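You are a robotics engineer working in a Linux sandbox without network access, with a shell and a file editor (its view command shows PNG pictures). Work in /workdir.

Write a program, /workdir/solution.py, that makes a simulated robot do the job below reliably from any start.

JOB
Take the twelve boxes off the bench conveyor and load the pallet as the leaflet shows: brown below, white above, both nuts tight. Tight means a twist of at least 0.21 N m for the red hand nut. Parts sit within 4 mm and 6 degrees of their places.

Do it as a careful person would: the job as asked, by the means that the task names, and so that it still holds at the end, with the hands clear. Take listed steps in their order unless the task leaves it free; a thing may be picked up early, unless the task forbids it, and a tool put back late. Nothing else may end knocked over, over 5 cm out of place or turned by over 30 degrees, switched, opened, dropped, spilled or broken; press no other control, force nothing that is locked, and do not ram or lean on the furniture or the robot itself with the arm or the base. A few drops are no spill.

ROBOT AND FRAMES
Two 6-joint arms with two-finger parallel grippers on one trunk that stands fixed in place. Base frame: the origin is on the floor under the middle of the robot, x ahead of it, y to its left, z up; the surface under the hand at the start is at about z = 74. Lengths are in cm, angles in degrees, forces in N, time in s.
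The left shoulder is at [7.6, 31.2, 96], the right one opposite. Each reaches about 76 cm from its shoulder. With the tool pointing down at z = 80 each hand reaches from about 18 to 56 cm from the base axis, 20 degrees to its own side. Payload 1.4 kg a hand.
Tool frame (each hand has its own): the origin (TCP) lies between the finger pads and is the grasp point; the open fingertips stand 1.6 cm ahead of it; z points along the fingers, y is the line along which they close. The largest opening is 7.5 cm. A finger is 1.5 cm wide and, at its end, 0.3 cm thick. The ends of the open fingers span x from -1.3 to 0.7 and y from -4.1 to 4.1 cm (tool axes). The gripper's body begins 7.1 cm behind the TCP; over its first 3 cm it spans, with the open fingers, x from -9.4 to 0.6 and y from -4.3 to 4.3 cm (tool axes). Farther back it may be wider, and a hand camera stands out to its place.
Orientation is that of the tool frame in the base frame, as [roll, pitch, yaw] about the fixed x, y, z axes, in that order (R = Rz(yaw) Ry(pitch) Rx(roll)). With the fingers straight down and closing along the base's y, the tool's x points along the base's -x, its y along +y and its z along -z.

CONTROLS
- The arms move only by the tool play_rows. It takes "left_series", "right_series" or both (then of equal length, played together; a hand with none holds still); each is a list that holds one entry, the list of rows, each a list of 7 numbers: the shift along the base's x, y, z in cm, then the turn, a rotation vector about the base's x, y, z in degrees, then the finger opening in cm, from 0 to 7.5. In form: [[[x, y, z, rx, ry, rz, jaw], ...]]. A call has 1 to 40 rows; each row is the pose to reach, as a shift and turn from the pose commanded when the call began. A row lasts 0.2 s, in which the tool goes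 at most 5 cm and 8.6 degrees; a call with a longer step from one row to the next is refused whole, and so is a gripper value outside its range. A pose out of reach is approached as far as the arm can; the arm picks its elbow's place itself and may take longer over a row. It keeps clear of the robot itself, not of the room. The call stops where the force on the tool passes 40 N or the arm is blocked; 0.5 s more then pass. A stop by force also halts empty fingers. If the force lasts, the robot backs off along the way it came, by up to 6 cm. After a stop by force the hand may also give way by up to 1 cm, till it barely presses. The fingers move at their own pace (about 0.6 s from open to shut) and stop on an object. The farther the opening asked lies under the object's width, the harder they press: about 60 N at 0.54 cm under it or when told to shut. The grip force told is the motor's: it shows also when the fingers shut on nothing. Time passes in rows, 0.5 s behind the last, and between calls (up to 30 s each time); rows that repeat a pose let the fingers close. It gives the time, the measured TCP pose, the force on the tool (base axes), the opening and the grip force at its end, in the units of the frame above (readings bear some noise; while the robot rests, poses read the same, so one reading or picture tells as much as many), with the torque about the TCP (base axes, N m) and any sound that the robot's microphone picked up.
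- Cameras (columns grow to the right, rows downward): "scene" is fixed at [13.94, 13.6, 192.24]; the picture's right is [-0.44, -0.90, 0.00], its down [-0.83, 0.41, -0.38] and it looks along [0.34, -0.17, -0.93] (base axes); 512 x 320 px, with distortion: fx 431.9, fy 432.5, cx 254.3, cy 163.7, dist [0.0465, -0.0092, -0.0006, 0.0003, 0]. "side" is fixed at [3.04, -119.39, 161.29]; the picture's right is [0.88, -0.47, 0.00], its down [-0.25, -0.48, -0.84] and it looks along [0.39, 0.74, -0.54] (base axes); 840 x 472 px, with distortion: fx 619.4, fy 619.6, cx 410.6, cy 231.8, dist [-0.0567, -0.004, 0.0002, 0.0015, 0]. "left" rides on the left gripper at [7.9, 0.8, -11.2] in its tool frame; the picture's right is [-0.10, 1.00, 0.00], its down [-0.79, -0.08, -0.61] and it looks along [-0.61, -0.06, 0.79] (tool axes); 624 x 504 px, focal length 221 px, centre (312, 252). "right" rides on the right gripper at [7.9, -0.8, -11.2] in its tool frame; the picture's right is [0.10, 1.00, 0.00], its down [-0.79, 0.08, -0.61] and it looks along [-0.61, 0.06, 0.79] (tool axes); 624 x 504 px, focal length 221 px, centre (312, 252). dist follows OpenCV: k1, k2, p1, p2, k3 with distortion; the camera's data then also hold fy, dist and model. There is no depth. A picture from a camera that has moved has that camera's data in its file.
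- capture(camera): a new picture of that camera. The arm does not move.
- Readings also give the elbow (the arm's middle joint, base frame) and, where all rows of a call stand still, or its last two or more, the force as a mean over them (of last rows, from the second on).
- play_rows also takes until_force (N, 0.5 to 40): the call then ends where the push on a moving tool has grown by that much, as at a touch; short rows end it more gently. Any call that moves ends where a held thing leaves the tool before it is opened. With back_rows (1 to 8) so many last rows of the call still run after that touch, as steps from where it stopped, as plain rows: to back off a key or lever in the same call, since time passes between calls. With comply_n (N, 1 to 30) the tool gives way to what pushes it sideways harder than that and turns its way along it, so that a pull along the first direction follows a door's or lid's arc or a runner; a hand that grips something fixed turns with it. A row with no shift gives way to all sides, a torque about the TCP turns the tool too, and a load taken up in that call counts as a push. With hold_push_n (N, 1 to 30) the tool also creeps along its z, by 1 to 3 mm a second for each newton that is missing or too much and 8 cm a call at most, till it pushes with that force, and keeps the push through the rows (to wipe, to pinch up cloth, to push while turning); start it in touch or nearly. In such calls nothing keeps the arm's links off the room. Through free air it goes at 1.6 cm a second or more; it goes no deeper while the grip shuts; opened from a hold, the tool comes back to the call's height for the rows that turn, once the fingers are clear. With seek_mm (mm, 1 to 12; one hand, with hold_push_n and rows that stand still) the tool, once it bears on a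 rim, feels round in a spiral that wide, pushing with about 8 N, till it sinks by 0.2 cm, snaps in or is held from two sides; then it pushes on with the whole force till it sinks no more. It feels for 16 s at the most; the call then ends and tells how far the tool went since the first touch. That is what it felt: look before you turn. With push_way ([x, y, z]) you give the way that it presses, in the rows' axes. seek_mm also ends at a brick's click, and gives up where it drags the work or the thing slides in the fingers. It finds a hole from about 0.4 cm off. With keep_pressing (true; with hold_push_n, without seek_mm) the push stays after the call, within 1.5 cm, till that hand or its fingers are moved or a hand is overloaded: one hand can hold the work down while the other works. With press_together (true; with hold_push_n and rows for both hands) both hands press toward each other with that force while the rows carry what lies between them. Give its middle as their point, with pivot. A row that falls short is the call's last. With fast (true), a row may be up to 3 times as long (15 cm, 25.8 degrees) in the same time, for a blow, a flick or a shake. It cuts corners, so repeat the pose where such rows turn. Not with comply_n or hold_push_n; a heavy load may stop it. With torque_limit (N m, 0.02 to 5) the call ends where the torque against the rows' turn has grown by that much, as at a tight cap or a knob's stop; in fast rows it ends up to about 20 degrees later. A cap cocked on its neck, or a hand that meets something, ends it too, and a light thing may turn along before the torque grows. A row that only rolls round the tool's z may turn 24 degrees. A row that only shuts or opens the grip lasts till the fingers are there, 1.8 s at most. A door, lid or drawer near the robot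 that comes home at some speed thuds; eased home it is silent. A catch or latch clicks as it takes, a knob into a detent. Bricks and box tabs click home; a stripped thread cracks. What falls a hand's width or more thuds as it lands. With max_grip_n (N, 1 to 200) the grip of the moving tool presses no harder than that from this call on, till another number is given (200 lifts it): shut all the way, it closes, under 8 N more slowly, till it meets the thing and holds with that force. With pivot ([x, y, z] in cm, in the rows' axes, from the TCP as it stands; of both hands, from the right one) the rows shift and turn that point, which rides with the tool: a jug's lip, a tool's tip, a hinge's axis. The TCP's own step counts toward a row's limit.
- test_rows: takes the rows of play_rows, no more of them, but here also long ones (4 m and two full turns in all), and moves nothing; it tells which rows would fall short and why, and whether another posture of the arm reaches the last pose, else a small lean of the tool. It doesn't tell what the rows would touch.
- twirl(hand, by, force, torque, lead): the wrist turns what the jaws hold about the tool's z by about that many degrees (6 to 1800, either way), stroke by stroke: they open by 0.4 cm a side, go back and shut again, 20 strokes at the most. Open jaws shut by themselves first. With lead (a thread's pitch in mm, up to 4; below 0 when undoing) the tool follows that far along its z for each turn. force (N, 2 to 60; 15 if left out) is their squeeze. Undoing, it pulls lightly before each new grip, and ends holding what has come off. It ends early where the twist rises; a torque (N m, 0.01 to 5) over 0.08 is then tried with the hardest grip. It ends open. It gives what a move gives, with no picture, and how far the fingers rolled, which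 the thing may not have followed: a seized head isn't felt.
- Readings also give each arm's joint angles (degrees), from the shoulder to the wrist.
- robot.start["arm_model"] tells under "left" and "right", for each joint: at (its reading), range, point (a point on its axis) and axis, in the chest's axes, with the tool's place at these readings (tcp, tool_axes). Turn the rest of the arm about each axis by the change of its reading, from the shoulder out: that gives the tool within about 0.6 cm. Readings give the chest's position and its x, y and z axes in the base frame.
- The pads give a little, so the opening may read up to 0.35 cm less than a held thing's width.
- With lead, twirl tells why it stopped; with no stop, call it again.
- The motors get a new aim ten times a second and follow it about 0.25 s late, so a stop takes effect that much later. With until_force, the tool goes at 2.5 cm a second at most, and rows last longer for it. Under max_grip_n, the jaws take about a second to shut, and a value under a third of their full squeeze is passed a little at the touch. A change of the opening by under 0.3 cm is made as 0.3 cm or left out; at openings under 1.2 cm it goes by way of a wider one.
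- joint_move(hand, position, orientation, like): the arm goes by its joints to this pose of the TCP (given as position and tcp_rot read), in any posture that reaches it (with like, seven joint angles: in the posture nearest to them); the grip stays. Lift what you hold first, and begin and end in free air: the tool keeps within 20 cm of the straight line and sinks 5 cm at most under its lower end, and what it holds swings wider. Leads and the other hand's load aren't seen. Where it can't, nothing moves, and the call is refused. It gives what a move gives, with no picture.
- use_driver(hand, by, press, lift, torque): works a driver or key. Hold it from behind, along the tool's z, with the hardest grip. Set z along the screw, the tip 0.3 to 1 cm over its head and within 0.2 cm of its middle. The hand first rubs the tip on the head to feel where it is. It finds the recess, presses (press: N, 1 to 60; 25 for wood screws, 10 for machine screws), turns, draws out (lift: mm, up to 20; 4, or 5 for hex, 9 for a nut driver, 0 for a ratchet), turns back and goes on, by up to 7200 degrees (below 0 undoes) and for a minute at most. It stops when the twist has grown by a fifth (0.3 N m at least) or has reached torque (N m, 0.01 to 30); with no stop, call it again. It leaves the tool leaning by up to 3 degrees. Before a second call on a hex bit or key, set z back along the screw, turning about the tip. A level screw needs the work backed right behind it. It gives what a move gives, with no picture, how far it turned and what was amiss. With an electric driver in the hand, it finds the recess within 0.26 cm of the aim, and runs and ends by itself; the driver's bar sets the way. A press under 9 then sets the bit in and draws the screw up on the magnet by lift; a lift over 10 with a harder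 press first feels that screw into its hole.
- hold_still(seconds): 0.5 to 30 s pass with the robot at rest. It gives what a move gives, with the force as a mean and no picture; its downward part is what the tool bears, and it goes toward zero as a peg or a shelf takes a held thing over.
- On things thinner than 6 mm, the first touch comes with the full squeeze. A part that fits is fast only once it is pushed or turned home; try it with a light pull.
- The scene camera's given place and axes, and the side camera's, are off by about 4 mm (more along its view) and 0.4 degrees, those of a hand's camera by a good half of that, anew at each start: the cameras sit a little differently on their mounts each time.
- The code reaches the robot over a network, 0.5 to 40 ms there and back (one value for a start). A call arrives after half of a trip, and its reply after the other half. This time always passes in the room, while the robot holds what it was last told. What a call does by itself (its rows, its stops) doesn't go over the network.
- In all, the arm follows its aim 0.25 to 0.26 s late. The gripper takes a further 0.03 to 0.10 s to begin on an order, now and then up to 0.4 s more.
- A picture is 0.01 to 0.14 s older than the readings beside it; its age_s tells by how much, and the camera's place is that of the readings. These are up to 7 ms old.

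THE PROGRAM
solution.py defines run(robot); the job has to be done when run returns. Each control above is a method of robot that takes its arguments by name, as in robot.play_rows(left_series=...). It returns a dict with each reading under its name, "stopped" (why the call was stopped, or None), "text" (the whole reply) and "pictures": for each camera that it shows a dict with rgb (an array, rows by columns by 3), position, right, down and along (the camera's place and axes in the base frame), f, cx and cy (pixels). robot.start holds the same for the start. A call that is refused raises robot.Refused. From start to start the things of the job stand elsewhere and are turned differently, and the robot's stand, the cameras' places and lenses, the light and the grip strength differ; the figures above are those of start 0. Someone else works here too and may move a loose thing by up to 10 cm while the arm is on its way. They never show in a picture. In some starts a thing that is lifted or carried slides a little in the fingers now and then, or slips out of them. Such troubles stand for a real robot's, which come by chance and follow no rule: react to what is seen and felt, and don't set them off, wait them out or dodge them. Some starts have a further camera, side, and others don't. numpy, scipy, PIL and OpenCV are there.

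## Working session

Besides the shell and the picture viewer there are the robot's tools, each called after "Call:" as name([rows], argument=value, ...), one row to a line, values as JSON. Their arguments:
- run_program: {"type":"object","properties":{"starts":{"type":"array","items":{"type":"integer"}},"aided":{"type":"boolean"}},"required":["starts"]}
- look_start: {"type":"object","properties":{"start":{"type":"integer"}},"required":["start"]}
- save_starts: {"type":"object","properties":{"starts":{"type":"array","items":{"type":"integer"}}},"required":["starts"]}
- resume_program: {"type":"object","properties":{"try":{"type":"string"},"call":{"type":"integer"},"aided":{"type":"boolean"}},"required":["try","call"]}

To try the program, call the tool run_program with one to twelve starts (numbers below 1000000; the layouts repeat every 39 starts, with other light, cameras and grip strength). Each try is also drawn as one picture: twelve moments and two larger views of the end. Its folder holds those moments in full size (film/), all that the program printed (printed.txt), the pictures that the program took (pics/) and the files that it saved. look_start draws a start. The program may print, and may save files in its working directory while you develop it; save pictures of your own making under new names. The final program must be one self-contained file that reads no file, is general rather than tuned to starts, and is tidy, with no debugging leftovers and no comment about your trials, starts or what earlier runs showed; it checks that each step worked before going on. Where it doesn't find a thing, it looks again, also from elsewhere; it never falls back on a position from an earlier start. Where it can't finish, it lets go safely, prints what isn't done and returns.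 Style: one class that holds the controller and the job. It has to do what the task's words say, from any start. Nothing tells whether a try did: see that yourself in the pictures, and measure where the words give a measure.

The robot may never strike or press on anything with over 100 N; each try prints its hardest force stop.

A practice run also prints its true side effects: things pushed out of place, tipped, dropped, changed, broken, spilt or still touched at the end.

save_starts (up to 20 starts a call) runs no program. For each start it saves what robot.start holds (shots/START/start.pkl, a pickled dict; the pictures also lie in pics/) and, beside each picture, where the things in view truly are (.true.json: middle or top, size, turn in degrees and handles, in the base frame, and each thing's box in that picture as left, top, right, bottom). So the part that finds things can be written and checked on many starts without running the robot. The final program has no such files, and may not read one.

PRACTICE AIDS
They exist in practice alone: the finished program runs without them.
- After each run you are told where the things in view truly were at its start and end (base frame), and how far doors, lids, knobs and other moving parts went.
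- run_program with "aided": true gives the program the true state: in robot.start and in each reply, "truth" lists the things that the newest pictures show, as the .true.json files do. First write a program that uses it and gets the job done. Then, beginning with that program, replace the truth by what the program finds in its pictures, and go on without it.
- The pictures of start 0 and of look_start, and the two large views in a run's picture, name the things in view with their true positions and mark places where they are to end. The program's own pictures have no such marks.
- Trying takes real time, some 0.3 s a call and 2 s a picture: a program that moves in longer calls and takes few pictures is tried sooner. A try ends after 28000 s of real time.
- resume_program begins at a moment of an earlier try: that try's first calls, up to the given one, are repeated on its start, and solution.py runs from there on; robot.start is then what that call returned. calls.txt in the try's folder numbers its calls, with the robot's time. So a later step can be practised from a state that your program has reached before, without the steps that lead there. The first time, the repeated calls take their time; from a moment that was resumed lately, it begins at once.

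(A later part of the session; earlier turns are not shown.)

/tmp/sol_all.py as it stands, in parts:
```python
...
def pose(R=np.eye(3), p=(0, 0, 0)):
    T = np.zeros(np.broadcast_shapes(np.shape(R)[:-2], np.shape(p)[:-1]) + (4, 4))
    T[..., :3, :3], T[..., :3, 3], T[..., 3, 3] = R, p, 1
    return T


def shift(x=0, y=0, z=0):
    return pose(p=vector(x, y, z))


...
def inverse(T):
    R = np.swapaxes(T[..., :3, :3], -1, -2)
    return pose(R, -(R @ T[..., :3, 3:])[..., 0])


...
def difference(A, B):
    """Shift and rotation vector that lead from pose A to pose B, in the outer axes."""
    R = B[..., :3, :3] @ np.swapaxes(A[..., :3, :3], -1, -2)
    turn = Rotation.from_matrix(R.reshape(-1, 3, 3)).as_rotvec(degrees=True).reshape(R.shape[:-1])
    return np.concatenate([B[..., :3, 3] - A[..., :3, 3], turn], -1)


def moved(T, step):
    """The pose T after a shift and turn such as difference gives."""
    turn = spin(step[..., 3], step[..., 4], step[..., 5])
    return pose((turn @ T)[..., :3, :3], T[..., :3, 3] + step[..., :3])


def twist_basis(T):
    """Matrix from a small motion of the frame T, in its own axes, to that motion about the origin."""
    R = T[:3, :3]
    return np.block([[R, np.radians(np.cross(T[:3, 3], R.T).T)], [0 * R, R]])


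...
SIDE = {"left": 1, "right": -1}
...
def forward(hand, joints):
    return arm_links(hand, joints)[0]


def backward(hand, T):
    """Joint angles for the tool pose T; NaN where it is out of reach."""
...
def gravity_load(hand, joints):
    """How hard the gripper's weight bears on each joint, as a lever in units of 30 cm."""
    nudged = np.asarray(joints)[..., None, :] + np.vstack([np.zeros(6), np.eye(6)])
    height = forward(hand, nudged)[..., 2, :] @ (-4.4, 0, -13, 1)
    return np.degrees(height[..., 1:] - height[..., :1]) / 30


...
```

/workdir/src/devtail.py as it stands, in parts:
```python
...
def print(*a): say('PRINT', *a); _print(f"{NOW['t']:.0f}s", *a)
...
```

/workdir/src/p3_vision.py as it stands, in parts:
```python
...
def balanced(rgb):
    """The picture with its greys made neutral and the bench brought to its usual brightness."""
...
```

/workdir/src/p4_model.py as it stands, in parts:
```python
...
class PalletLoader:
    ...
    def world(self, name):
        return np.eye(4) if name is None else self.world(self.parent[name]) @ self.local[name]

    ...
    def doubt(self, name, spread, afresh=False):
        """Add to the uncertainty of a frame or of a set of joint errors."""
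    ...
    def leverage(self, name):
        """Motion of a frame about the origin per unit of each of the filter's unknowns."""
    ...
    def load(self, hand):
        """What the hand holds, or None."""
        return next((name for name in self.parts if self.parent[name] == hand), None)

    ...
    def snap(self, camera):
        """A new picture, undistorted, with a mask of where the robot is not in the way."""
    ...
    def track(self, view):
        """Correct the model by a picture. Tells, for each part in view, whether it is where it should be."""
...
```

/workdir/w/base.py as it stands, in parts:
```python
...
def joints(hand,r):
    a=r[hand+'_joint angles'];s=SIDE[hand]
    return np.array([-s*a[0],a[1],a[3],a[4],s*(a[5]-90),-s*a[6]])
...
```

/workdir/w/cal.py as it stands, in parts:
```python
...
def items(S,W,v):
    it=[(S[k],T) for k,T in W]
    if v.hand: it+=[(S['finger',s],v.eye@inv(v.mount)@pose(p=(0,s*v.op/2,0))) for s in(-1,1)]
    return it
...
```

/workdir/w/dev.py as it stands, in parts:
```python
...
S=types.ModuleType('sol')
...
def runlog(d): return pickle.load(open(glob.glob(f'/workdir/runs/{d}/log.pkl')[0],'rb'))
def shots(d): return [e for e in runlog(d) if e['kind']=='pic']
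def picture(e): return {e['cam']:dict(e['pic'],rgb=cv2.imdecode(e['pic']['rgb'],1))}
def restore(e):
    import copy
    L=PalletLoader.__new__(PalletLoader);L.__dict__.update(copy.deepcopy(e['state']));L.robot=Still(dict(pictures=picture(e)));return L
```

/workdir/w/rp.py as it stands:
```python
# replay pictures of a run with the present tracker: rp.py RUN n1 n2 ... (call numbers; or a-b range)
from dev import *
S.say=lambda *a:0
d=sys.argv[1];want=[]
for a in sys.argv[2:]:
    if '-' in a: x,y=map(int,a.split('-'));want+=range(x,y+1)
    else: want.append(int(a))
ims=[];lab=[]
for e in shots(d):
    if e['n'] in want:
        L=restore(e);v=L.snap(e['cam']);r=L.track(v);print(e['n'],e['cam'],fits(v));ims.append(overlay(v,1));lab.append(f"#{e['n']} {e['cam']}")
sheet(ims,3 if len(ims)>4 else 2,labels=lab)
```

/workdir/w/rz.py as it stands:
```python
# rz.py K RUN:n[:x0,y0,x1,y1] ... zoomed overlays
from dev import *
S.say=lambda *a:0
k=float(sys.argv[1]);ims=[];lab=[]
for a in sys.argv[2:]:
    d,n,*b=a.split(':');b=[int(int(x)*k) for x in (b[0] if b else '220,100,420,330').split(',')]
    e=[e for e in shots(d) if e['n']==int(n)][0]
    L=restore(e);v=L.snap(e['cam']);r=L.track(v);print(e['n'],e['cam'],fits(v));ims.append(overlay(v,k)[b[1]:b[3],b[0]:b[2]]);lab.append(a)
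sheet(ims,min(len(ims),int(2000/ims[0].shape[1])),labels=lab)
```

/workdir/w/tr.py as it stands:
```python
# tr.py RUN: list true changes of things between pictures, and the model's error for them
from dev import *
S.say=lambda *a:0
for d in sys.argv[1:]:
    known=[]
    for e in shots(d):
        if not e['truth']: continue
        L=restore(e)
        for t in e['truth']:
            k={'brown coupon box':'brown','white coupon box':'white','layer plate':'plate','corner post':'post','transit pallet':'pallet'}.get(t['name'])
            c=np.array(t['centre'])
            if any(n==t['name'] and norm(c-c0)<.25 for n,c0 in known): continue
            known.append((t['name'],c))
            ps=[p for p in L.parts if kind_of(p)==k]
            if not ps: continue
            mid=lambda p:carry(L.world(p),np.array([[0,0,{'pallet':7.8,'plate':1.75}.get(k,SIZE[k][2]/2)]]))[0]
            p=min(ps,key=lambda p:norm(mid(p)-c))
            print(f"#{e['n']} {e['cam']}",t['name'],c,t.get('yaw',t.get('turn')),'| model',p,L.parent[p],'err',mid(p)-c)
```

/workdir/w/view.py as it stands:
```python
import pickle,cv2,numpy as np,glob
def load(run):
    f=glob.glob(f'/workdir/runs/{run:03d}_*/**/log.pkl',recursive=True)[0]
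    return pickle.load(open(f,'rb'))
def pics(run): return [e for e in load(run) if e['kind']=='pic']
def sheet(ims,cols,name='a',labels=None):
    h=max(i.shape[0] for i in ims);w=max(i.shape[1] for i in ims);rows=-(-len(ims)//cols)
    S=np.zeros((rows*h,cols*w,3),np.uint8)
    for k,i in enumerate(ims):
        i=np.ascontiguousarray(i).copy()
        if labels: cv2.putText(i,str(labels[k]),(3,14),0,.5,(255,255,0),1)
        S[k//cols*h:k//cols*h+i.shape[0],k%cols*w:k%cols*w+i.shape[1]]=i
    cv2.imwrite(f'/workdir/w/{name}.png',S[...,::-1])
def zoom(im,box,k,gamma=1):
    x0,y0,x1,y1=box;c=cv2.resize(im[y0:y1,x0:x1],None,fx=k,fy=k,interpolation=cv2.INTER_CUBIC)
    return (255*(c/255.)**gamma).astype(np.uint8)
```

Call:
run_program(starts=[22,36,5,9], aided=true)

```text
start 22: the program ran to its end; ended at 288 s after 153 calls; force stops 0; side effects: pal brown is still touched; picture: runs/014_start22/film.png
truly, at the start (base frame, cm): transit pallet middle [50.3, -10.2, 81.8], turned -86.0 degrees; brown coupon box middle [27.3, 27.9, 81.7], turned -90.0 degrees; white coupon box middle [32.9, 27.9, 81.7], turned -92.0 degrees; white coupon box middle [40.1, 28.1, 81.7], turned -89.0 degrees; brown coupon box middle [46.0, 27.6, 81.7], turned -90.0 degrees; white coupon box middle [53.2, 28.6, 81.7], turned -84.0 degrees; brown coupon box middle [59.3, 27.8, 81.7], turned -91.0 degrees; white coupon box middle [27.3, 16.0, 81.7], turned -89.0 degrees; brown coupon box middle [33.7, 16.2, 81.7], turned -89.0 degrees; brown coupon box middle [39.2, 16.0, 81.7], turned -87.0 degrees; white coupon box middle [46.5, 15.5, 81.7], turned -92.0 degrees; brown coupon box middle [52.1, 16.1, 81.7], turned -91.0 degrees; white coupon box middle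 [59.3, 16.2, 81.7], turned -91.0 degrees; layer plate middle [32.9, -43.0, 75.8], turned -87.0 degrees; corner post middle [29.0, 2.3, 80.2], turned -90.0 degrees; corner post middle [29.0, -2.9, 80.2], turned -90.0 degrees
truly, at the end (base frame, cm): transit pallet middle [50.3, -10.2, 81.8], turned -86.0 degrees; brown coupon box middle [44.3, -4.7, 78.9], turned -86.0 degrees; white coupon box middle [32.9, 27.9, 81.7], turned -92.0 degrees; white coupon box middle [40.1, 28.1, 81.7], turned -89.0 degrees; brown coupon box middle [50.9, -16.3, 78.9], turned 94.0 degrees; white coupon box middle [29.5, 40.6, 76.7], turned -173.0 degrees; brown coupon box middle [35.7, -11.4, 76.7], turned -74.0 degrees; white coupon box middle [27.3, 16.0, 81.7], turned -89.0 degrees; brown coupon box middle [49.9, -4.1, 78.9], turned -86.0 degrees; brown coupon box middle [56.4, -16.1, 78.9], turned -86.0 degrees; white coupon box middle [46.5, 15.5, 81.7], turned -92.0 degrees; brown coupon box middle [55.4, -3.6, 78.9], turned -85.0 degrees; white coupon box middle [59.3, 16.2, 81.7], turned -91.0 degrees; layer plate middle [32.9, -43.0, 75.8], turned -87.0 degrees; corner post middle [29.0, 2.3, 80.2], turned -90.0 degrees; corner post middle [29.0, -2.9, 80.2], turned -90.0 degrees
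288s RuntimeError('the fingers missed brown box 6') [('fill', 1343), ('pick', 1274), ('close_on', 1247)]
wall 377 cpu 43

start 36: the program ran to its end; ended at 397 s after 220 calls; force stops 0; side effects: pal white is still touched; picture: runs/014_start36/film.png
truly, at the start (base frame, cm): transit pallet middle [42.9, -23.5, 81.8], turned -81.0 degrees; brown coupon box middle [22.3, 12.9, 81.7], turned -90.0 degrees; white coupon box middle [28.7, 13.0, 81.7], turned -89.0 degrees; white coupon box middle [34.4, 13.4, 81.7], turned -91.0 degrees; brown coupon box middle [42.0, 13.7, 81.7], turned -91.0 degrees; white coupon box middle [47.9, 13.1, 81.7], turned -89.0 degrees; brown coupon box middle [54.4, 13.2, 81.7], turned -88.0 degrees; white coupon box middle [23.4, 1.2, 81.7], turned -90.0 degrees; brown coupon box middle [28.7, 1.2, 81.7], turned -89.0 degrees; brown coupon box middle [34.0, 1.3, 81.7], turned -90.0 degrees; white coupon box middle [41.1, 0.8, 81.7], turned -91.0 degrees; brown coupon box middle [46.8, 1.1, 81.7], turned -92.0 degrees; white coupon box middle [54.3, 0.9, 81.7], turned -90.0 degrees; layer plate middle [25.3, -52.8, 75.8], turned -91.0 degrees; corner post middle [24.0, -12.7, 80.2], turned -90.0 degrees; corner post middle [24.0, -17.9, 80.2], turned -90.0 degrees
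truly, at the end (base frame, cm): transit pallet middle [42.9, -23.5, 81.8], turned -81.0 degrees; brown coupon box middle [36.4, -18.4, 78.9], turned -81.0 degrees; white coupon box middle [28.7, 13.0, 81.7], turned -89.0 degrees; white coupon box middle [34.0, 12.9, 84.4], turned -90.0 degrees; brown coupon box middle [49.5, -28.8, 78.9], turned -82.0 degrees; white coupon box middle [47.6, -16.8, 84.7], turned -81.0 degrees; brown coupon box middle [38.3, -30.4, 78.9], turned 99.0 degrees; white coupon box middle [42.0, -17.5, 84.7], turned -82.0 degrees; brown coupon box middle [42.1, -17.5, 78.9], turned -81.0 degrees; brown coupon box middle [44.0, -29.7, 78.9], turned 99.0 degrees; white coupon box middle [49.3, -28.7, 84.7], turned 99.0 degrees; brown coupon box middle [47.7, -16.6, 78.9], turned 99.0 degrees; white coupon box middle [43.8, -29.7, 84.7], turned -82.0 degrees; layer plate middle [42.9, -23.6, 83.4], turned -82.0 degrees; corner post middle [24.0, -12.7, 80.2], turned -90.0 degrees; corner post middle [24.0, -17.9, 80.2], turned -90.0 degrees
397s RuntimeError('white box 5 is not where it was') [('fill', 1343), ('pick', 1283), ('confirm', 1237)]
wall 520 cpu 47

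start 5: the program ran to its end; ended at 136 s after 80 calls; force stops 0; side effects: none; picture: runs/014_start5/film.png
truly, at the start (base frame, cm): transit pallet middle [47.8, -13.4, 81.8], turned -81.0 degrees; brown coupon box middle [27.7, 23.6, 81.7], turned -86.0 degrees; white coupon box middle [33.7, 23.0, 81.7], turned -89.0 degrees; white coupon box middle [40.1, 23.1, 81.7], turned -89.0 degrees; brown coupon box middle [46.8, 23.1, 81.7], turned -83.0 degrees; white coupon box middle [52.9, 23.1, 81.7], turned -89.0 degrees; brown coupon box middle [59.9, 22.9, 81.7], turned -91.0 degrees; white coupon box middle [27.3, 11.0, 81.7], turned -89.0 degrees; brown coupon box middle [33.7, 11.2, 81.7], turned -89.0 degrees; brown coupon box middle [39.5, 10.2, 81.7], turned -94.0 degrees; white coupon box middle [46.9, 10.8, 81.7], turned -93.0 degrees; brown coupon box middle [52.9, 11.2, 81.7], turned -90.0 degrees; white coupon box middle [58.7, 11.1, 81.7], turned -87.0 degrees; layer plate middle [31.8, -46.7, 75.8], turned -84.0 degrees; corner post middle [29.0, -2.7, 80.2], turned -90.0 degrees; corner post middle [29.0, -7.9, 80.2], turned -90.0 degrees
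truly, at the end (base frame, cm): transit pallet middle [47.8, -13.4, 81.8], turned -81.0 degrees; brown coupon box middle [27.8, 23.7, 81.7], turned -86.0 degrees; white coupon box middle [33.7, 23.0, 81.7], turned -89.0 degrees; white coupon box middle [40.1, 23.1, 81.7], turned -89.0 degrees; brown coupon box middle [46.9, -7.3, 78.9], turned -81.0 degrees; white coupon box middle [52.9, 23.1, 81.7], turned -89.0 degrees; brown coupon box middle [59.9, 22.9, 81.7], turned -91.0 degrees; white coupon box middle [27.3, 11.0, 81.7], turned -89.0 degrees; brown coupon box middle [54.4, -18.7, 78.9], turned -81.0 degrees; brown coupon box middle [52.3, -6.6, 78.9], turned -81.0 degrees; white coupon box middle [46.9, 10.8, 81.7], turned -93.0 degrees; brown coupon box middle [48.8, -19.6, 78.9], turned -81.0 degrees; white coupon box middle [58.7, 11.1, 81.7], turned -87.0 degrees; layer plate middle [31.8, -46.7, 75.8], turned -84.0 degrees; corner post middle [29.0, -2.7, 80.2], turned -90.0 degrees; corner post middle [29.0, -7.9, 80.2], turned -90.0 degrees
136s RuntimeError('brown box 4 is not where it was') [('fill', 1343), ('pick', 1266), ('confirm', 1237)]
wall 186 cpu 25

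start 9: the program ran to its end; ended at 267 s after 147 calls; force stops 0; side effects: pal tier is still touched; picture: runs/014_start9/film.png
truly, at the start (base frame, cm): transit pallet middle [45.0, -18.4, 81.8], turned -78.0 degrees; brown coupon box middle [27.3, 17.9, 81.7], turned -90.0 degrees; white coupon box middle [33.7, 18.0, 81.7], turned -89.0 degrees; white coupon box middle [39.9, 18.3, 81.7], turned -94.0 degrees; brown coupon box middle [46.8, 18.5, 81.7], turned -101.0 degrees; white coupon box middle [52.9, 18.1, 81.7], turned -89.0 degrees; brown coupon box middle [58.5, 18.2, 81.7], turned -89.0 degrees; white coupon box middle [27.3, 6.0, 81.7], turned -89.0 degrees; brown coupon box middle [33.6, 6.2, 81.7], turned -81.0 degrees; brown coupon box middle [40.1, 6.2, 81.7], turned -91.0 degrees; white coupon box middle [45.8, 5.4, 81.7], turned -89.0 degrees; brown coupon box middle [52.2, 6.1, 81.7], turned -80.0 degrees; white coupon box middle [59.7, 6.3, 81.7], turned -94.0 degrees; layer plate middle [32.4, -54.3, 75.8], turned -93.0 degrees; corner post middle [29.0, -7.7, 80.2], turned -90.0 degrees; corner post middle [29.0, -12.9, 80.2], turned -90.0 degrees
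truly, at the end (base frame, cm): transit pallet middle [45.0, -18.4, 81.8], turned -78.0 degrees; brown coupon box middle [40.9, -25.6, 78.9], turned 102.0 degrees; white coupon box middle [33.7, 18.0, 81.7], turned -89.0 degrees; white coupon box middle [39.9, 18.3, 81.7], turned -94.0 degrees; brown coupon box middle [43.7, -12.2, 78.9], turned 101.0 degrees; white coupon box middle [52.9, 18.1, 81.7], turned -89.0 degrees; brown coupon box middle [38.2, -13.4, 78.9], turned -79.0 degrees; white coupon box middle [27.3, 6.0, 81.7], turned -89.0 degrees; brown coupon box middle [51.8, -23.1, 78.9], turned 102.0 degrees; brown coupon box middle [49.2, -11.2, 78.9], turned 101.0 degrees; white coupon box middle [45.8, 5.4, 81.7], turned -89.0 degrees; brown coupon box middle [46.4, -24.5, 78.9], turned -78.0 degrees; white coupon box middle [59.7, 6.3, 81.7], turned -94.0 degrees; layer plate middle [44.8, -18.5, 92.4], turned -78.0 degrees; corner post middle [29.0, -7.7, 80.2], turned -90.0 degrees; corner post middle [29.0, -12.9, 80.2], turned -90.0 degrees
266s RuntimeError('plate is not where it was') [('fill', 1344), ('place', 1303), ('confirm', 1237)]
wall 359 cpu 30
```

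```bash
cd /workdir; cat > w/lg <<'E'
#!/bin/sh
# lg RUN [n]: tail of log
sed 's/brown box /b/g; s/white box /w/g; s/\.0,/,/g; s/   */ /g; s/\[ /[/g; s/ \]/]/g; s/\([[ -]\)0\./\1./g' /workdir/runs/$1/log.txt | cut -c1-${3:-190} | tail -${2:-8}
E
chmod +x w/lg; for s in 22 36 5 9; do echo == $s; w/lg 014_start$s 7; done; cd w;  python rz.py 1.5 014_start22:151:0,0,624,330 014_start36:220:0,0,624,330 014_start5:80:0,0,624,330 014_start9:147:0,0,624,330
```

```text
== 22
268 #142 down [.27 -.38 -.27 -.86 -.15 -.07]
270 #146 look {'b6': [173, .72, .95]} bad []
270 #146 MOVE right b6 [36.7 -9.09] -> pallet [6.17 -5.61] cost 3.92 grip [1.31 . 4.49] [-.14 . -.99] pitch .0 open 5.8
284 #150 look {'b6': [169, .45, .9]} bad []
286 #151 at grip [-. .01 2.87 .13 .18 .19]
288 #153 closed 2.28
288 #153 PRINT RuntimeError('the fingers missed b6') [('fill', 1343), ('pick', 1274), ('close_on', 1247)]
== 36
378 #212 MOVE right w5 [34.12 12.86] -> plate [6.17 -5.61] cost 8.9 grip [1.62 . 4.38] [-.53 . -.85] pitch .0 open 4.9
393 #216 look {'w5': [153, .6, .6]} bad ['conveyor']
394 #217 at grip [.01 .08 .18 .07 -.26 .14]
395 #218 closed 3.57
397 #220 look {'w5': [123, .25, .2]} bad ['conveyor', 'w5']
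397 #220 look {'w5': [123, .24, .2]} bad ['conveyor', 'w5']
397 #220 PRINT RuntimeError('w5 is not where it was') [('fill', 1343), ('pick', 1283), ('confirm', 1237)]
== 5
124 #74 down [.18 -.21 .02 -.5 -.71 .17]
127 #78 look {'b5': [154, .74, 1.0]} bad []
127 #78 sits b5 [.08 -.06 -.09 -.52 .19 -.01]
127 #78 MOVE left b4 [27.36 23.34] -> None [34.25 10.58] cost 18.23 grip [.11 . 4.49] [-.14 . -.99] pitch .0 open 4.9
136 #80 look {'b4': [166, .18, .95]} bad ['conveyor', 'w5', 'w3', 'b4', 'w2', 'w6', 'w1', 'w4']
136 #80 look {'b4': [166, .35, .97]} bad ['conveyor', 'w5', 'w3', 'b4', 'w2', 'w6', 'w1', 'w4', 'b1', 'pallet']
136 #80 PRINT RuntimeError('b4 is not where it was') [('fill', 1343), ('pick', 1266), ('confirm', 1237)]
== 9
260 #143 closed 1.18
262 #145 look {'plate': [2584, .68, .88]} bad []
262 #145 lifted 1.18 in hand [.09 . -.08 -.06 .28 .11] trim [. -.3 -.34 .07 .03 .1]
262 #145 place .71 [. . . . . 180.] 3.38
266 #147 look {'plate': [2542, .26, .96], 'pallet': [411, .55, .65]} bad ['plate', 'pallet', 'b3', 'b6']
266 #147 look {'plate': [2542, .26, .96], 'pallet': [501, .57, .61]} bad ['plate', 'pallet', 'b3', 'b6']
266 #147 PRINT RuntimeError('plate is not where it was') [('fill', 1344), ('place', 1303), ('confirm', 1237)]Traceback (most recent call last):
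  File "/workdir/w/rz.py", line 7, in <module>
    e=[e for e in shots(d) if e['n']==int(n)][0]
      ~~~~~~~~~~~~~~~~~~~~~~~~~~~~~~~~~~~~~~~^^^
IndexError: list index out of range
```

```bash
cd /workdir/w;  python rz.py 1.5 014_start22:150:0,0,624,330 014_start36:220:0,0,624,330 014_start5:80:0,0,624,330 014_start9:147:0,0,624,330; python tr.py 014_start22 | tail -5;  python tr.py 014_start9 | tail -3
```

```text
150 right pallet:691/.59/.85 rack:378/.62/.91 brown4:267/.71/.97 brown2:213/.70/.98 brown6:169/.45/.90 post3:132/.75/.82 post4:115/.74/.81 brown1:101/.66/.99 nut1:70/.53/.93 brown5:64/.67/.73 post2:51/.75/.74 brown3:62/.72/.81 plate:27/.71/.61
220 right conveyor:750/.33/.23 white2:162/.60/.66 white5:123/.25/.20
80 left conveyor:587/.13/.63 white5:245/.25/.87 white3:202/.12/.76 brown4:166/.18/.95 white2:136/.19/.55 white6:64/.15/.76 white1:56/.18/.78 white4:27/.17/.65 brown1:10/.14/.87
147 right plate:2542/.26/.96 pallet:411/.55/.65 conveyor:341/.37/.80 lid:133/.61/.96 white3:96/.68/.86 white4:83/.72/.87 brown3:75/.44/.17 brown6:66/.43/.14 white2:51/.67/.86 white6:50/.63/.99 rack:22/.71/.90 white1:12/.44/.98
#133 left white coupon box [29.5 40.6 76.7] -173.0 | model white box 4 None err [-0.46  0.47 -0.05]
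#139 left brown coupon box [58.1 27.9 83.9] -92.0 | model brown box 6 left err [ 0.22  0.29 -0.18]
#141 left brown coupon box [36.4 -9.  78.3] -73.0 | model brown box 6 left err [-0.14  0.47 -0.19]
#146 left brown coupon box [37.  -9.4 76.7] -73.0 | model brown box 6 None err [-0.53  0.74 -0.01]
#150 right brown coupon box [ 35.4 -12.   76.7] -74.0 | model brown box 6 None err [ 1.29  2.95 -0.23]
#137 left brown coupon box [ 38.2 -13.4  78.9] -79.0 | model brown box 6 pallet err [-0.45 -0.86 -0.08]
#145 right layer plate [ 32.  -53.9  78.8] -93.0 | model plate right err [-0.47 -0.85 -0.04]
#147 right layer plate [ 44.8 -18.5  92.4] -78.0 | model plate right err [-0.23 -0.49  0.44]
```

View /workdir/w/a.png

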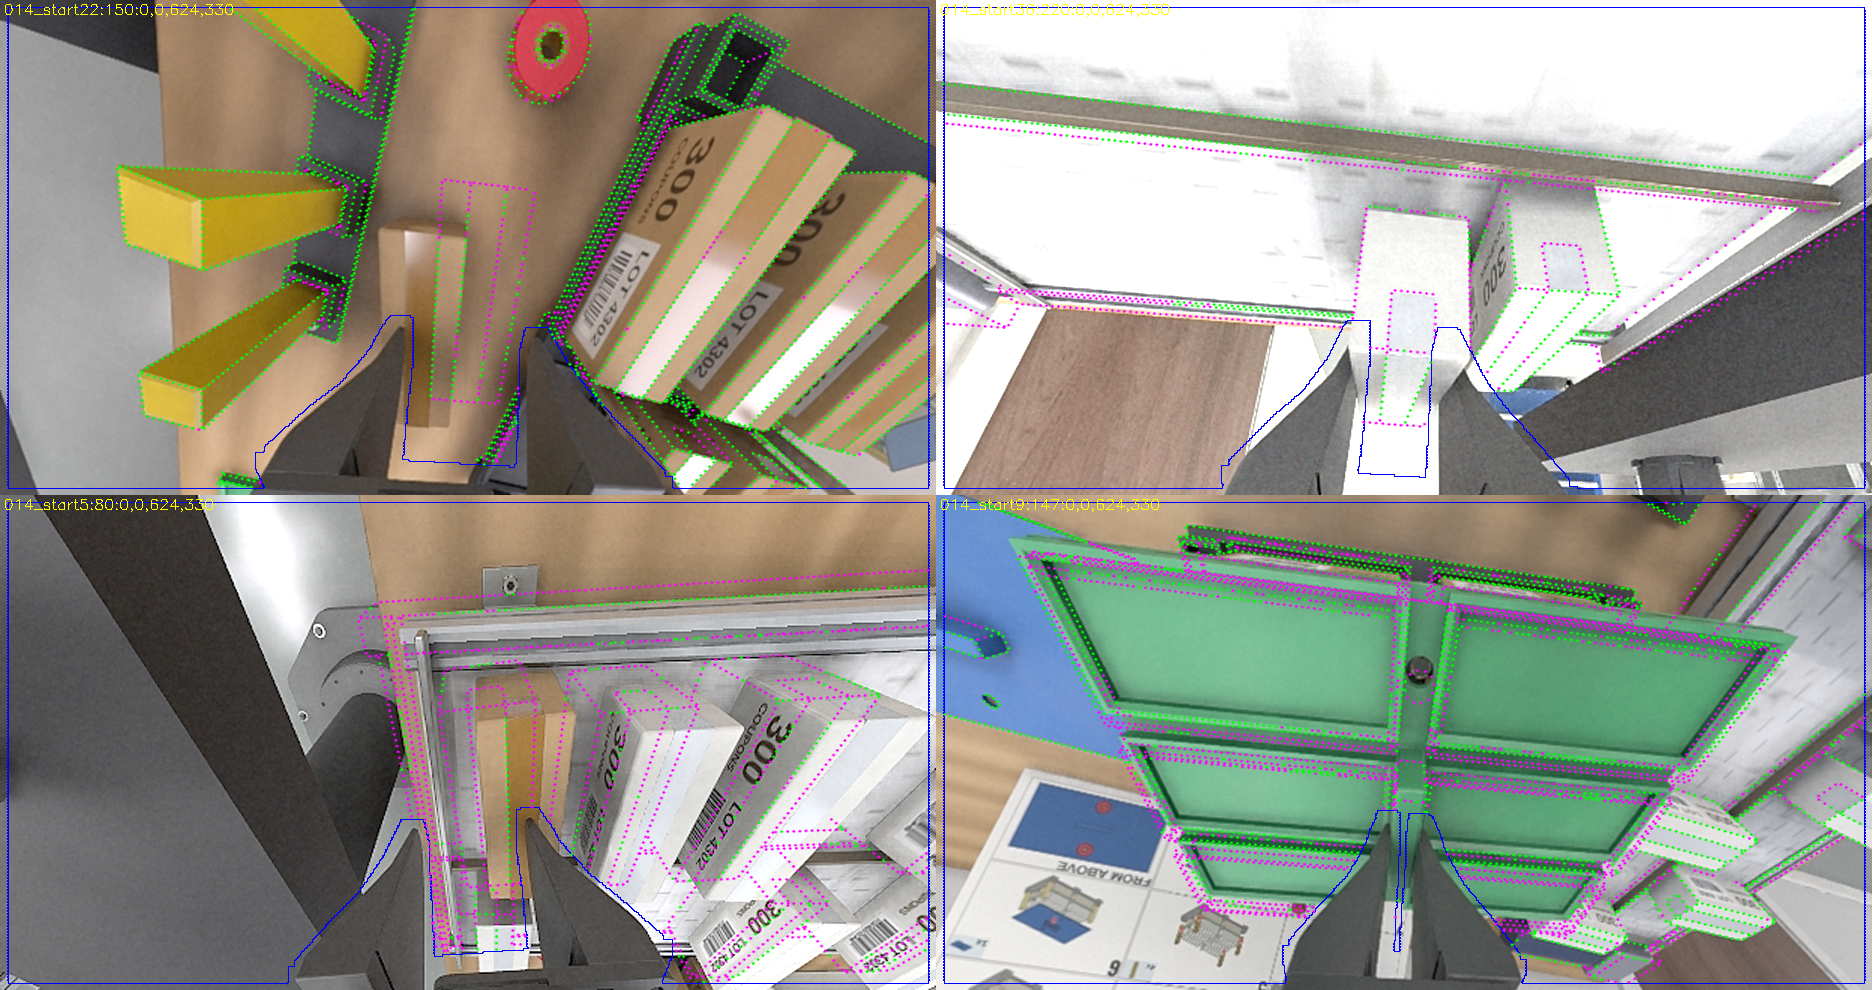

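```bash
cd /workdir/w; cat > t9.py <<'E'
from dev import *
for d in ('014_start36','014_start9','014_start22'):
    out=[]
    for e in shots(d):
        if e['cam']!='right': continue
        im=picture(e)[e['cam']]['rgb'].astype(float);b=balanced(im)
        out.append((e['n'],im.mean(),np.median(im[325:338,290:330]),*(b.mean((0,1))/im.mean((0,1)))))
    print(d);print(np.array(out)[::3].T)
E
python t9.py; python rp.py 014_start5 1-20
```

```text
014_start36
[[ 13.    19.    28.    41.    54.    62.    74.   101.   113.   139.   153.   183.   195.  ]
 [113.12 113.35 101.32 105.97  92.71 109.42 113.01 112.52 101.17 118.48 129.63 144.77 113.47]
 [114.   195.   184.   178.   149.   125.   175.   190.   102.   183.   158.   212.   209.  ]
 [  0.84   0.81   1.04   1.15   1.03   0.84   1.11   1.05   0.92   1.04   1.13   0.96   1.02]
 [  0.84   0.83   1.06   1.16   1.04   0.86   1.12   1.06   0.93   1.05   1.14   0.97   1.03]
 [  0.86   0.86   1.13   1.22   1.08   0.91   1.15   1.09   1.     1.12   1.16   1.01   1.09]]
014_start9
[[ 13.    21.    32.    44.    53.   113.   141.  ]
 [101.71  97.02 107.57  75.68  90.86  89.91 110.26]
 [ 81.    56.    39.    27.    32.    48.    46.  ]
 [  1.04   1.16   1.34   1.28   1.06   1.32   0.89]
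 [  0.97   1.11   1.29   1.23   1.03   1.25   0.83]
 [  0.94   1.06   1.24   1.18   1.01   1.19   0.78]]
014_start22
[[13.   39.   86.   97.  ]
 [86.31 80.08 76.35 78.42]
 [84.   30.   46.   29.  ]
 [ 1.09  1.51  1.    1.12]
 [ 1.1   1.51  0.97  1.15]
 [ 1.14  1.52  0.99  1.23]]
5 scene 
7 left pallet:709/.57/.93 plate:492/.67/.89 conveyor:299/.48/.92 brown5:208/.63/1.00 white5:185/.69/1.00 brown1:170/.68/1.00 brown3:182/.70/1.00 rack:161/.57/.92 white4:144/.69/.99 white2:129/.69/.99 brown6:117/.65/1.00 lid:80/.67/.99 white1:73/.48/1.00 brown2:74/.62/1.00 post1:60/.74/.94 post3:49/.73/.77 post2:51/.75/.80 post4:45/.74/.74 nut1:43/.68/.92 white6:44/.66/.99 nut2:35/.76/.80 white3:21/.63/1.00
9 left pallet:612/.59/.92 conveyor:384/.44/.85 white1:205/.63/.95 brown1:199/.60/1.00 white2:199/.60/.98 brown2:169/.59/1.00 brown3:176/.69/1.00 white6:175/.65/.98 white4:84/.65/.99 brown5:69/.61/.97 plate:71/.61/.91 rack:72/.56/.90 nut1:39/.72/.91 lid:29/.47/1.00 brown6:24/.38/.86 post1:28/.77/.93 white5:24/.71/1.00 nut2:13/.76/.74
13 right plate:1557/.65/.89 pallet:1428/.66/.96 rack:236/.67/.51 lid:128/.69/.99 conveyor:145/.35/.73 brown2:62/.63/.95 post4:64/.76/.94 post3:62/.75/.85 nut1:58/.70/.93 white6:35/.61/.90 nut2:47/.75/1.00 white2:17/.68/.96
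15 right pallet:1338/.62/.99 plate:880/.70/.94 conveyor:286/.45/.77 rack:257/.69/.98 brown1:210/.72/.98 white2:198/.70/.98 brown2:160/.71/.99 white6:132/.74/.98 brown3:97/.73/1.00 lid:91/.76/1.00 post4:55/.73/.87 nut1:45/.74/.98 brown6:39/.71/.84 post3:44/.76/.94 nut2:43/.74/.93 post2:40/.72/.99 post1:25/.72/.97 white4:8/.25/.76
17 right conveyor:446/.35/.73 white2:263/.69/.86 brown1:209/.60/.95 white1:186/.59/.95 brown3:170/.73/.94 brown6:111/.63/.55 brown2:112/.68/.90 white4:101/.74/.89 brown5:78/.69/.77 white3:54/.74/.97 brown4:35/.42/.87 white6:19/.71/.90 white5:12/.72/.96
```

```bash
cd /workdir/w; cat > t10.py <<'E'
from dev import *
S.say=lambda *a:0
def one(e,infl=0):
    L=restore(e);h=e['cam'];v=L.snap(h)
    rows=solve(twist_basis(pose(p=L.world(h)[:3,3])),L.leverage(h)-L.leverage('rack'));sd=np.sqrt(np.diag(rows@L.covariance@rows.T))
    A=inverse(L.world('rack'))@L.world(h)
    if infl: L.doubt((h,'offset'),(.5,.5,.5,2,2,2))
    r=L.track(v);d=difference(A,inverse(L.world('rack'))@L.world(h))
    print(e['n'],h[0],L.joints[h].round().astype(int),'sd',sd,'d',d,sum(r.values()),len(r));return L
for e in shots('014_start5'):
    if e['cam']!='scene' and e['n'] in (7,9,13,15,17,24,25,33,34,35,80): L=one(e,e['n']==80);print('    ',L.error[e['cam'],'offset'],L.error[e['cam'],'sag'],difference(np.eye(4),L.local[e['cam']+' base']))
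E
python t10.py
```

```text
7 l [-27  29  71  71  -1   2] sd [2.01 1.94 1.09 3.15 3.32 3.14] d [-0.94 -1.5   0.75 -3.21 -4.09 -0.42] 22 22
     [-0.11 -0.19 -0.11 -3.8  -1.34  0.  ] [0.   0.13 0.1  0.09 0.   0.  ] [-0.83 -0.23 -0.17  0.   -0.83 -0.02]
9 l [-37  24  80  71  -6  35] sd [0.23 0.26 0.21 0.37 0.37 0.36] d [ 0.02 -0.04 -0.   -0.16  0.25  0.05] 18 18
     [-0.13 -0.26 -0.23 -3.84 -1.31  0.03] [ 0.   -0.05  0.13  0.03  0.05  0.  ] [-1.27 -0.38  0.03 -0.09 -0.56  0.01]
13 r [ 1 17 99 61  0  6] sd [2.07 1.84 1.03 3.09 3.35 3.14] d [-0.56 -0.78 -0.12 -1.82  1.84 -3.94] 12 12
     [-0.13  0.07  0.07  1.56 -1.94  3.5 ] [ 0.   -0.04 -0.06 -0.01 -0.    0.  ] [ 0.07 -0.17  0.03  0.04  0.12 -0.24]
15 r [28 25 82 68 -1 53] sd [0.32 0.27 0.26 0.4  0.42 0.36] d [-0.21 -0.18 -0.08 -0.61  0.16  0.02] 17 17
     [-0.06  0.18  0.13  2.12 -2.18  3.9 ] [ 0.   -0.14 -0.13 -0.06  0.    0.  ] [ 0.8  -0.21 -0.13  0.14 -0.34  0.09]
17 r [ 53  40  75  43  18 -39] sd [0.3  0.27 0.23 0.34 0.4  0.33] d [-0.03 -0.07 -0.05 -0.74 -0.37 -0.2 ] 13 13
     [-0.19  0.24 -0.    2.05 -2.53  3.76] [ 0.   -0.44 -0.2  -2.4  -0.15  0.  ] [ 1.5   0.26 -0.08  0.31 -0.87  0.09]
80 l [-21  -1 131  52  -7  66] sd [0.13 0.12 0.17 0.24 0.3  0.33] d [-0.25  0.48 -0.55  0.77  1.   -0.12] 2 7
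     [ 0.39  1.48 -1.04 -3.38 -1.63  0.93] [ 0.   -0.21  1.36 -0.73 -0.03  0.  ] [-2.58  1.38 -0.26  0.62 -0.13  0.09]
```

```bash
cd /workdir/w; sed -i '/^for e in shots/,$d' t10.py; cat >> t10.py <<'E'
for e in shots(sys.argv[1]):
    if e['cam']==sys.argv[2]: L=one(e);print('    ',L.error[e['cam'],'offset'],L.error[e['cam'],'sag'],difference(np.eye(4),L.local[e['cam']+' base'])) if len(sys.argv)>3 else 0
E
python t10.py 014_start5 left 1 | sed 's/   */ /g; s/\([[ -]\)0\./\1./g'; ./lg 014_start5 70 | grep -A12 'MOVE left' | head -14
```

```text
7 l [-27 29 71 71 -1 2] sd [2.01 1.94 1.09 3.15 3.32 3.14] d [-.94 -1.5 .75 -3.21 -4.09 -.42] 22 22
 [-.11 -.19 -.11 -3.8 -1.34 . ] [. .13 .1 .09 . . ] [-.83 -.23 -.17 . -.83 -.02]
9 l [-37 24 80 71 -6 35] sd [.23 .26 .21 .37 .37 .36] d [ .02 -.04 -. -.16 .25 .05] 18 18
 [-.13 -.26 -.23 -3.84 -1.31 .03] [ . -.05 .13 .03 .05 . ] [-1.27 -.38 .03 -.09 -.56 .01]
64 l [ -4 37 83 61 -22 79] sd [.2 .26 .24 .38 .48 .39] d [ .03 .03 .04 .13 -.51 -.08] 11 13
 [-.05 -.47 -.15 -4.13 -1.1 .45] [ . .1 .08 -.22 -.01 . ] [-1.72 -.69 .07 -.14 -.29 .25]
68 l [ -4 37 83 61 -22 78] sd [.15 .15 .2 .29 .34 .38] d [ .03 .1 .01 .06 -.12 -.18] 14 15
 [-.03 -.41 -.17 -4.2 -1.13 .62] [ . .08 .09 -.21 .01 . ] [-1.65 -.62 .1 -.09 -.31 .32]
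70 l [-39 66 38 63 -15 40] sd [.2 .14 .24 .31 .31 .32] d [-.74 .32 -.79 .31 .83 -.39] 13 13
 [-.1 .45 -.83 -4.67 -1.84 .08] [ . -.31 .54 -1.56 .02 . ] [-2.4 1.13 .35 .48 -.22 -.1 ]
78 l [-38 68 32 66 -15 40] sd [.17 .18 .18 .33 .35 .41] d [-.02 .31 -.1 .19 .04 -.1 ] 14 14
 [-.09 .63 -1.64 -3.3 -1.96 .27] [ . -.27 1.28 -.86 -.04 . ] [-2.61 1.31 -.21 .58 -.13 .07]
80 l [-21 -1 131 52 -7 66] sd [.13 .12 .17 .24 .3 .33] d [-. -. -. . . .] 0 8
 [-.09 .63 -1.64 -3.3 -1.96 .27] [ . -.27 1.28 -.86 -.04 . ] [-2.61 1.31 -.21 .58 -.13 .07]
98 #60 MOVE left b5 [46.57 22.71] -> pallet [-6.17 .] cost 5.49 grip [-1.53 . 4.43] [.41 . -.91] pitch .0 open 5.8
112 #64 look {'b5': [150, .63, .94]} bad ['conveyor', 'w6']
114 #65 at grip [.17 .07 .19 .02 -.27 -.07]
115 #66 closed 3.57
116 #68 look {'b5': [123, .65, .68]} bad ['conveyor']
116 #68 lifted 3.57 in hand [-.13 .01 .04 .22 -.04 .02] trim [-.04 -.18 -.64 .08 .01 -.14]
116 #68 place 2.88 [. . . . . .] 4.87
120 #70 look {'b5': [124, .68, .92], 'pallet': [1031, .59, .91]} bad []
120 #70 hover [-.63 .09 2.05 .18 .3 -.18] slid [-.02 .05 -.13 -.36 .31 -.08]
123 #73 settled [.01 -.02 .92 .12 -.04 .16]
124 #74 down [.18 -.21 .02 -.5 -.71 .17]
127 #78 look {'b5': [154, .74, 1.0]} bad []
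127 #78 sits b5 [.08 -.06 -.09 -.52 .19 -.01]
127 #78 MOVE left b4 [27.36 23.34] -> None [34.25 10.58] cost 18.23 grip [.11 . 4.49] [-.14 . -.99] pitch .0 open 4.9
```

```bash
cd /workdir/w; cat > t11.py <<'E'
# collect free camera poses
from dev import *
S.say=lambda *a:0
out={}
for d in sys.argv[1:]:
    log=runlog(d);prev={h:[] for h in SIDE}
    for e in log:
        if e['kind']=='move':
            for h in SIDE:
                r=e['reply'];prev[h].append(backward(h,pose(Rotation.from_euler('xyz',r[h+'_tcp_rot'],degrees=True).as_matrix(),r[h+'_position'])))
            continue
        h=e['cam']
        if h=='scene': continue
        L=restore(e);v=L.snap(h);L.track(v)
        L2=restore(e);v=L2.snap(h);L2.local,L2.error=dict(L.local),dict(L.error);L=L2
        ld=L.load(h);T=L.world(ld)
        if ld: L.doubt(ld,(.3,.3,.3,1,1,1))
        L.doubt(h+' camera',(.4,.4,.4,.9,.9,.9),True);r=L.track(v)
        rows=solve(twist_basis(L.world(v.frame)),L.leverage(v.frame)-L.leverage('pallet'));C=rows@L.covariance@rows.T
        if sum(r.values())>=.7*len(r): out.setdefault((d,h),[]).append(dict(n=e['n'],q=L.joints[h],hist=np.array(prev[h]),eye=L.world(v.frame),W={p:L.world(p) for p in ('rack','pallet','conveyor')},C=C,load=ld,nom=inverse(L.reading[h])@pose(np.c_[e['pic']['right'],e['pic']['down'],e['pic']['along']],e['pic']['position']),main=max((p for p in v.fit if p!=ld),key=lambda p:v.fit[p][0])))
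pickle.dump(out,open('free.pkl','wb'))
E
time python t11.py 014_start5 014_start9 014_start22 014_start36
cat > t12.py <<'E'
from dev import *
from scipy.optimize import least_squares
D=pickle.load(open('free.pkl','rb'))
for (d,h),E in D.items():
    if len(E)<6: continue
    q=np.array([e['q'] for e in E]);W=E[-1]['W']['rack'];eye=np.array([W@inverse(e['W']['rack'])@e['eye'] for e in E])
    u,_,v=np.linalg.svd(E[0]['nom'][:3,:3]);nom=pose(u@v,E[0]['nom'][:3,3]);g=gravity_load(h,q)
    def lastdir(H):
        b=H[0].copy()
        for x in H: b=np.clip(b,x-.3,x+.3)
        return (H[-1]-b)/.3
    dr=np.array([lastdir(e['hist']) for e in E])
    def res(x,terms):
        qq=q+x[6:12]+x[12:18]*g+('b' in terms)*x[24:30]*dr+('g' in terms)*x[30:36]*q/57
        P=moved(np.eye(4),x[:6])@forward(h,qq)@nom@moved(np.eye(4),x[18:24])
        tip=shift(z=14);return difference(P@tip,eye@tip)
    sd=np.r_[1,1,.6,.7,.7,.7,.5,.7,.7,3,3,3,.01,.5,.7,2,1,.01,.2,.2,.2,.3,.3,.3,[.3]*6,[1]*6]
    for terms in ('','b','g','bg'):
        f=least_squares(lambda x:np.r_[(res(x,terms)/np.repeat((.08,.25),3)).ravel(),x/sd],np.zeros(36),loss='soft_l1');r=res(f.x,terms)
        print(d,h,len(E),terms.ljust(2),'rms',np.sqrt((r**2).mean(0)),'max',np.abs(r).max(0)[:3],*([f.x[24:30],f.x[30:]] if terms=='bg' else [f.x[:6],f.x[6:12],f.x[13:17]] if not terms else []))
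E
python t12.py | sed 's/   */ /g; s/\([[ -]\)0\./\1./g'
```

```text
014_start5 left 6 rms [.09 .06 .01 .06 .2 .07] max [.19 .15 .02] [-1.88 .97 .7 .21 -.56 . ] [-.14 1. -.92 -5.24 -1.64 .01] [-.48 .44 -.92 -.01]
014_start5 left 6 b rms [.09 .05 .01 .06 .18 .06] max [.18 .11 .02]
014_start5 left 6 g rms [.07 .05 .02 .05 .26 .08] max [.15 .1 .05]
014_start5 left 6 bg rms [.08 .04 .02 .06 .22 .06] max [.16 .08 .04] [ .03 -.02 .02 -.01 .04 -.09] [ .07 -.21 -.73 -.11 .07 -.04]
014_start5 right 14 rms [.06 .08 .04 .14 .12 .11] max [.14 .16 .08] [ 1.68 .27 -.32 .37 -.89 .13] [-.05 .37 -.09 2.47 -2.5 4.01] [-.39 .14 -2.86 -.08]
014_start5 right 14 b rms [.04 .08 .04 .15 .08 .09] max [.1 .19 .08]
014_start5 right 14 g rms [.05 .08 .04 .14 .11 .11] max [.14 .17 .07]
014_start5 right 14 bg rms [.05 .08 .04 .15 .08 .09] max [.1 .19 .08] [-.09 -.01 -.02 .04 .04 -.07] [ .1 .13 -.01 -.19 -.06 -.01]
014_start9 left 15 rms [.09 .08 .17 .27 .32 .11] max [.3 .18 .51] [-.63 -.65 .12 -.16 -.8 .36] [ .11 .69 .09 -3.72 -.58 -3.45] [-.15 .06 -1.16 -.12]
014_start9 left 15 b rms [.09 .07 .14 .25 .28 .08] max [.23 .15 .44]
014_start9 left 15 g rms [.09 .08 .14 .23 .29 .09] max [.29 .19 .41]
014_start9 left 15 bg rms [.08 .07 .12 .22 .26 .08] max [.22 .16 .34] [-.06 -.07 .03 -.05 .01 .01] [-.01 -.49 .09 .19 -.25 .05]
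014_start9 right 20 rms [.04 .07 .04 .16 .13 .13] max [.1 .15 .09] [ .98 -.97 -.14 -.03 -.49 -.36] [-.27 -.1 .37 .2 1.85 .5 ] [-.27 -.7 -1.62 -2.06]
014_start9 right 20 b rms [.04 .07 .03 .15 .12 .12] max [.1 .15 .06]
014_start9 right 20 g rms [.04 .07 .04 .1 .12 .1 ] max [.11 .14 .08]
014_start9 right 20 bg rms [.04 .06 .03 .1 .12 .1 ] max [.1 .14 .04] [-.02 -.01 -.06 -.04 .02 -.04] [ .1 .07 -.02 .03 -.92 -.02]
014_start22 left 26 rms [.07 .06 .05 .2 .16 .14] max [.13 .14 .1 ] [-.64 .64 .09 .05 -.73 -.3 ] [-.25 .59 .02 -3.54 1.62 1.36] [-.34 .35 -.9 .19]
014_start22 left 26 b rms [.06 .06 .04 .19 .17 .14] max [.13 .13 .1 ]
014_start22 left 26 g rms [.06 .06 .04 .19 .14 .14] max [.13 .14 .1 ]
014_start22 left 26 bg rms [.06 .05 .04 .17 .15 .13] max [.13 .1 .1 ] [-.07 -.01 -.01 -.02 .06 -.03] [ .16 -.04 .28 .42 .1 .06]
014_start22 right 12 rms [.1 .08 .06 .2 .14 .12] max [.22 .22 .13] [ .21 .71 -.27 .06 -.83 -.67] [-.35 .24 -.54 -1.38 1.04 1.73] [-.37 -.02 -4.03 -.58]
014_start22 right 12 b rms [.07 .06 .06 .19 .15 .13] max [.15 .18 .11]
014_start22 right 12 g rms [.08 .08 .05 .19 .13 .14] max [.14 .22 .11]
014_start22 right 12 bg rms [.06 .07 .05 .18 .14 .12] max [.11 .19 .07] [-.05 -.03 .11 .03 -.06 .1 ] [ .04 -.28 -.59 -.77 -.5 -.01]
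014_start36 left 18 rms [.08 .1 .06 .14 .16 .14] max [.17 .21 .19] [ .27 -.32 .4 .12 -.9 -.27] [-.09 .38 .6 -3.26 1.46 -1.1 ] [-.22 -.09 -1.46 .24]
014_start36 left 18 b rms [.08 .09 .06 .13 .16 .14] max [.21 .26 .17]
014_start36 left 18 g rms [.08 .07 .05 .08 .19 .14] max [.18 .17 .12]
014_start36 left 18 bg rms [.08 .07 .04 .08 .19 .13] max [.21 .19 .11] [-.03 -.02 -.02 -. .02 -.05] [ .47 .28 .11 -.12 .43 .26]
014_start36 right 36 rms [.06 .07 .06 .19 .15 .12] max [.15 .18 .13] [ .07 -.06 -.16 .2 -1.05 .09] [ .04 .81 .02 -3.07 -1.49 -1.38] [-.24 .03 -.77 -.18]
014_start36 right 36 b rms [.06 .07 .06 .19 .16 .12] max [.14 .16 .13]
014_start36 right 36 g rms [.06 .07 .06 .19 .16 .12] max [.15 .18 .13]
014_start36 right 36 bg rms [.06 .07 .06 .19 .16 .12] max [.14 .16 .13] [-.03 -.02 -.01 -.01 -.02 -.02] [ .01 .18 .01 -.11 -.1 -.01]
real	1m31.940s
user	3m1.446s
sys	0m0.869s
```

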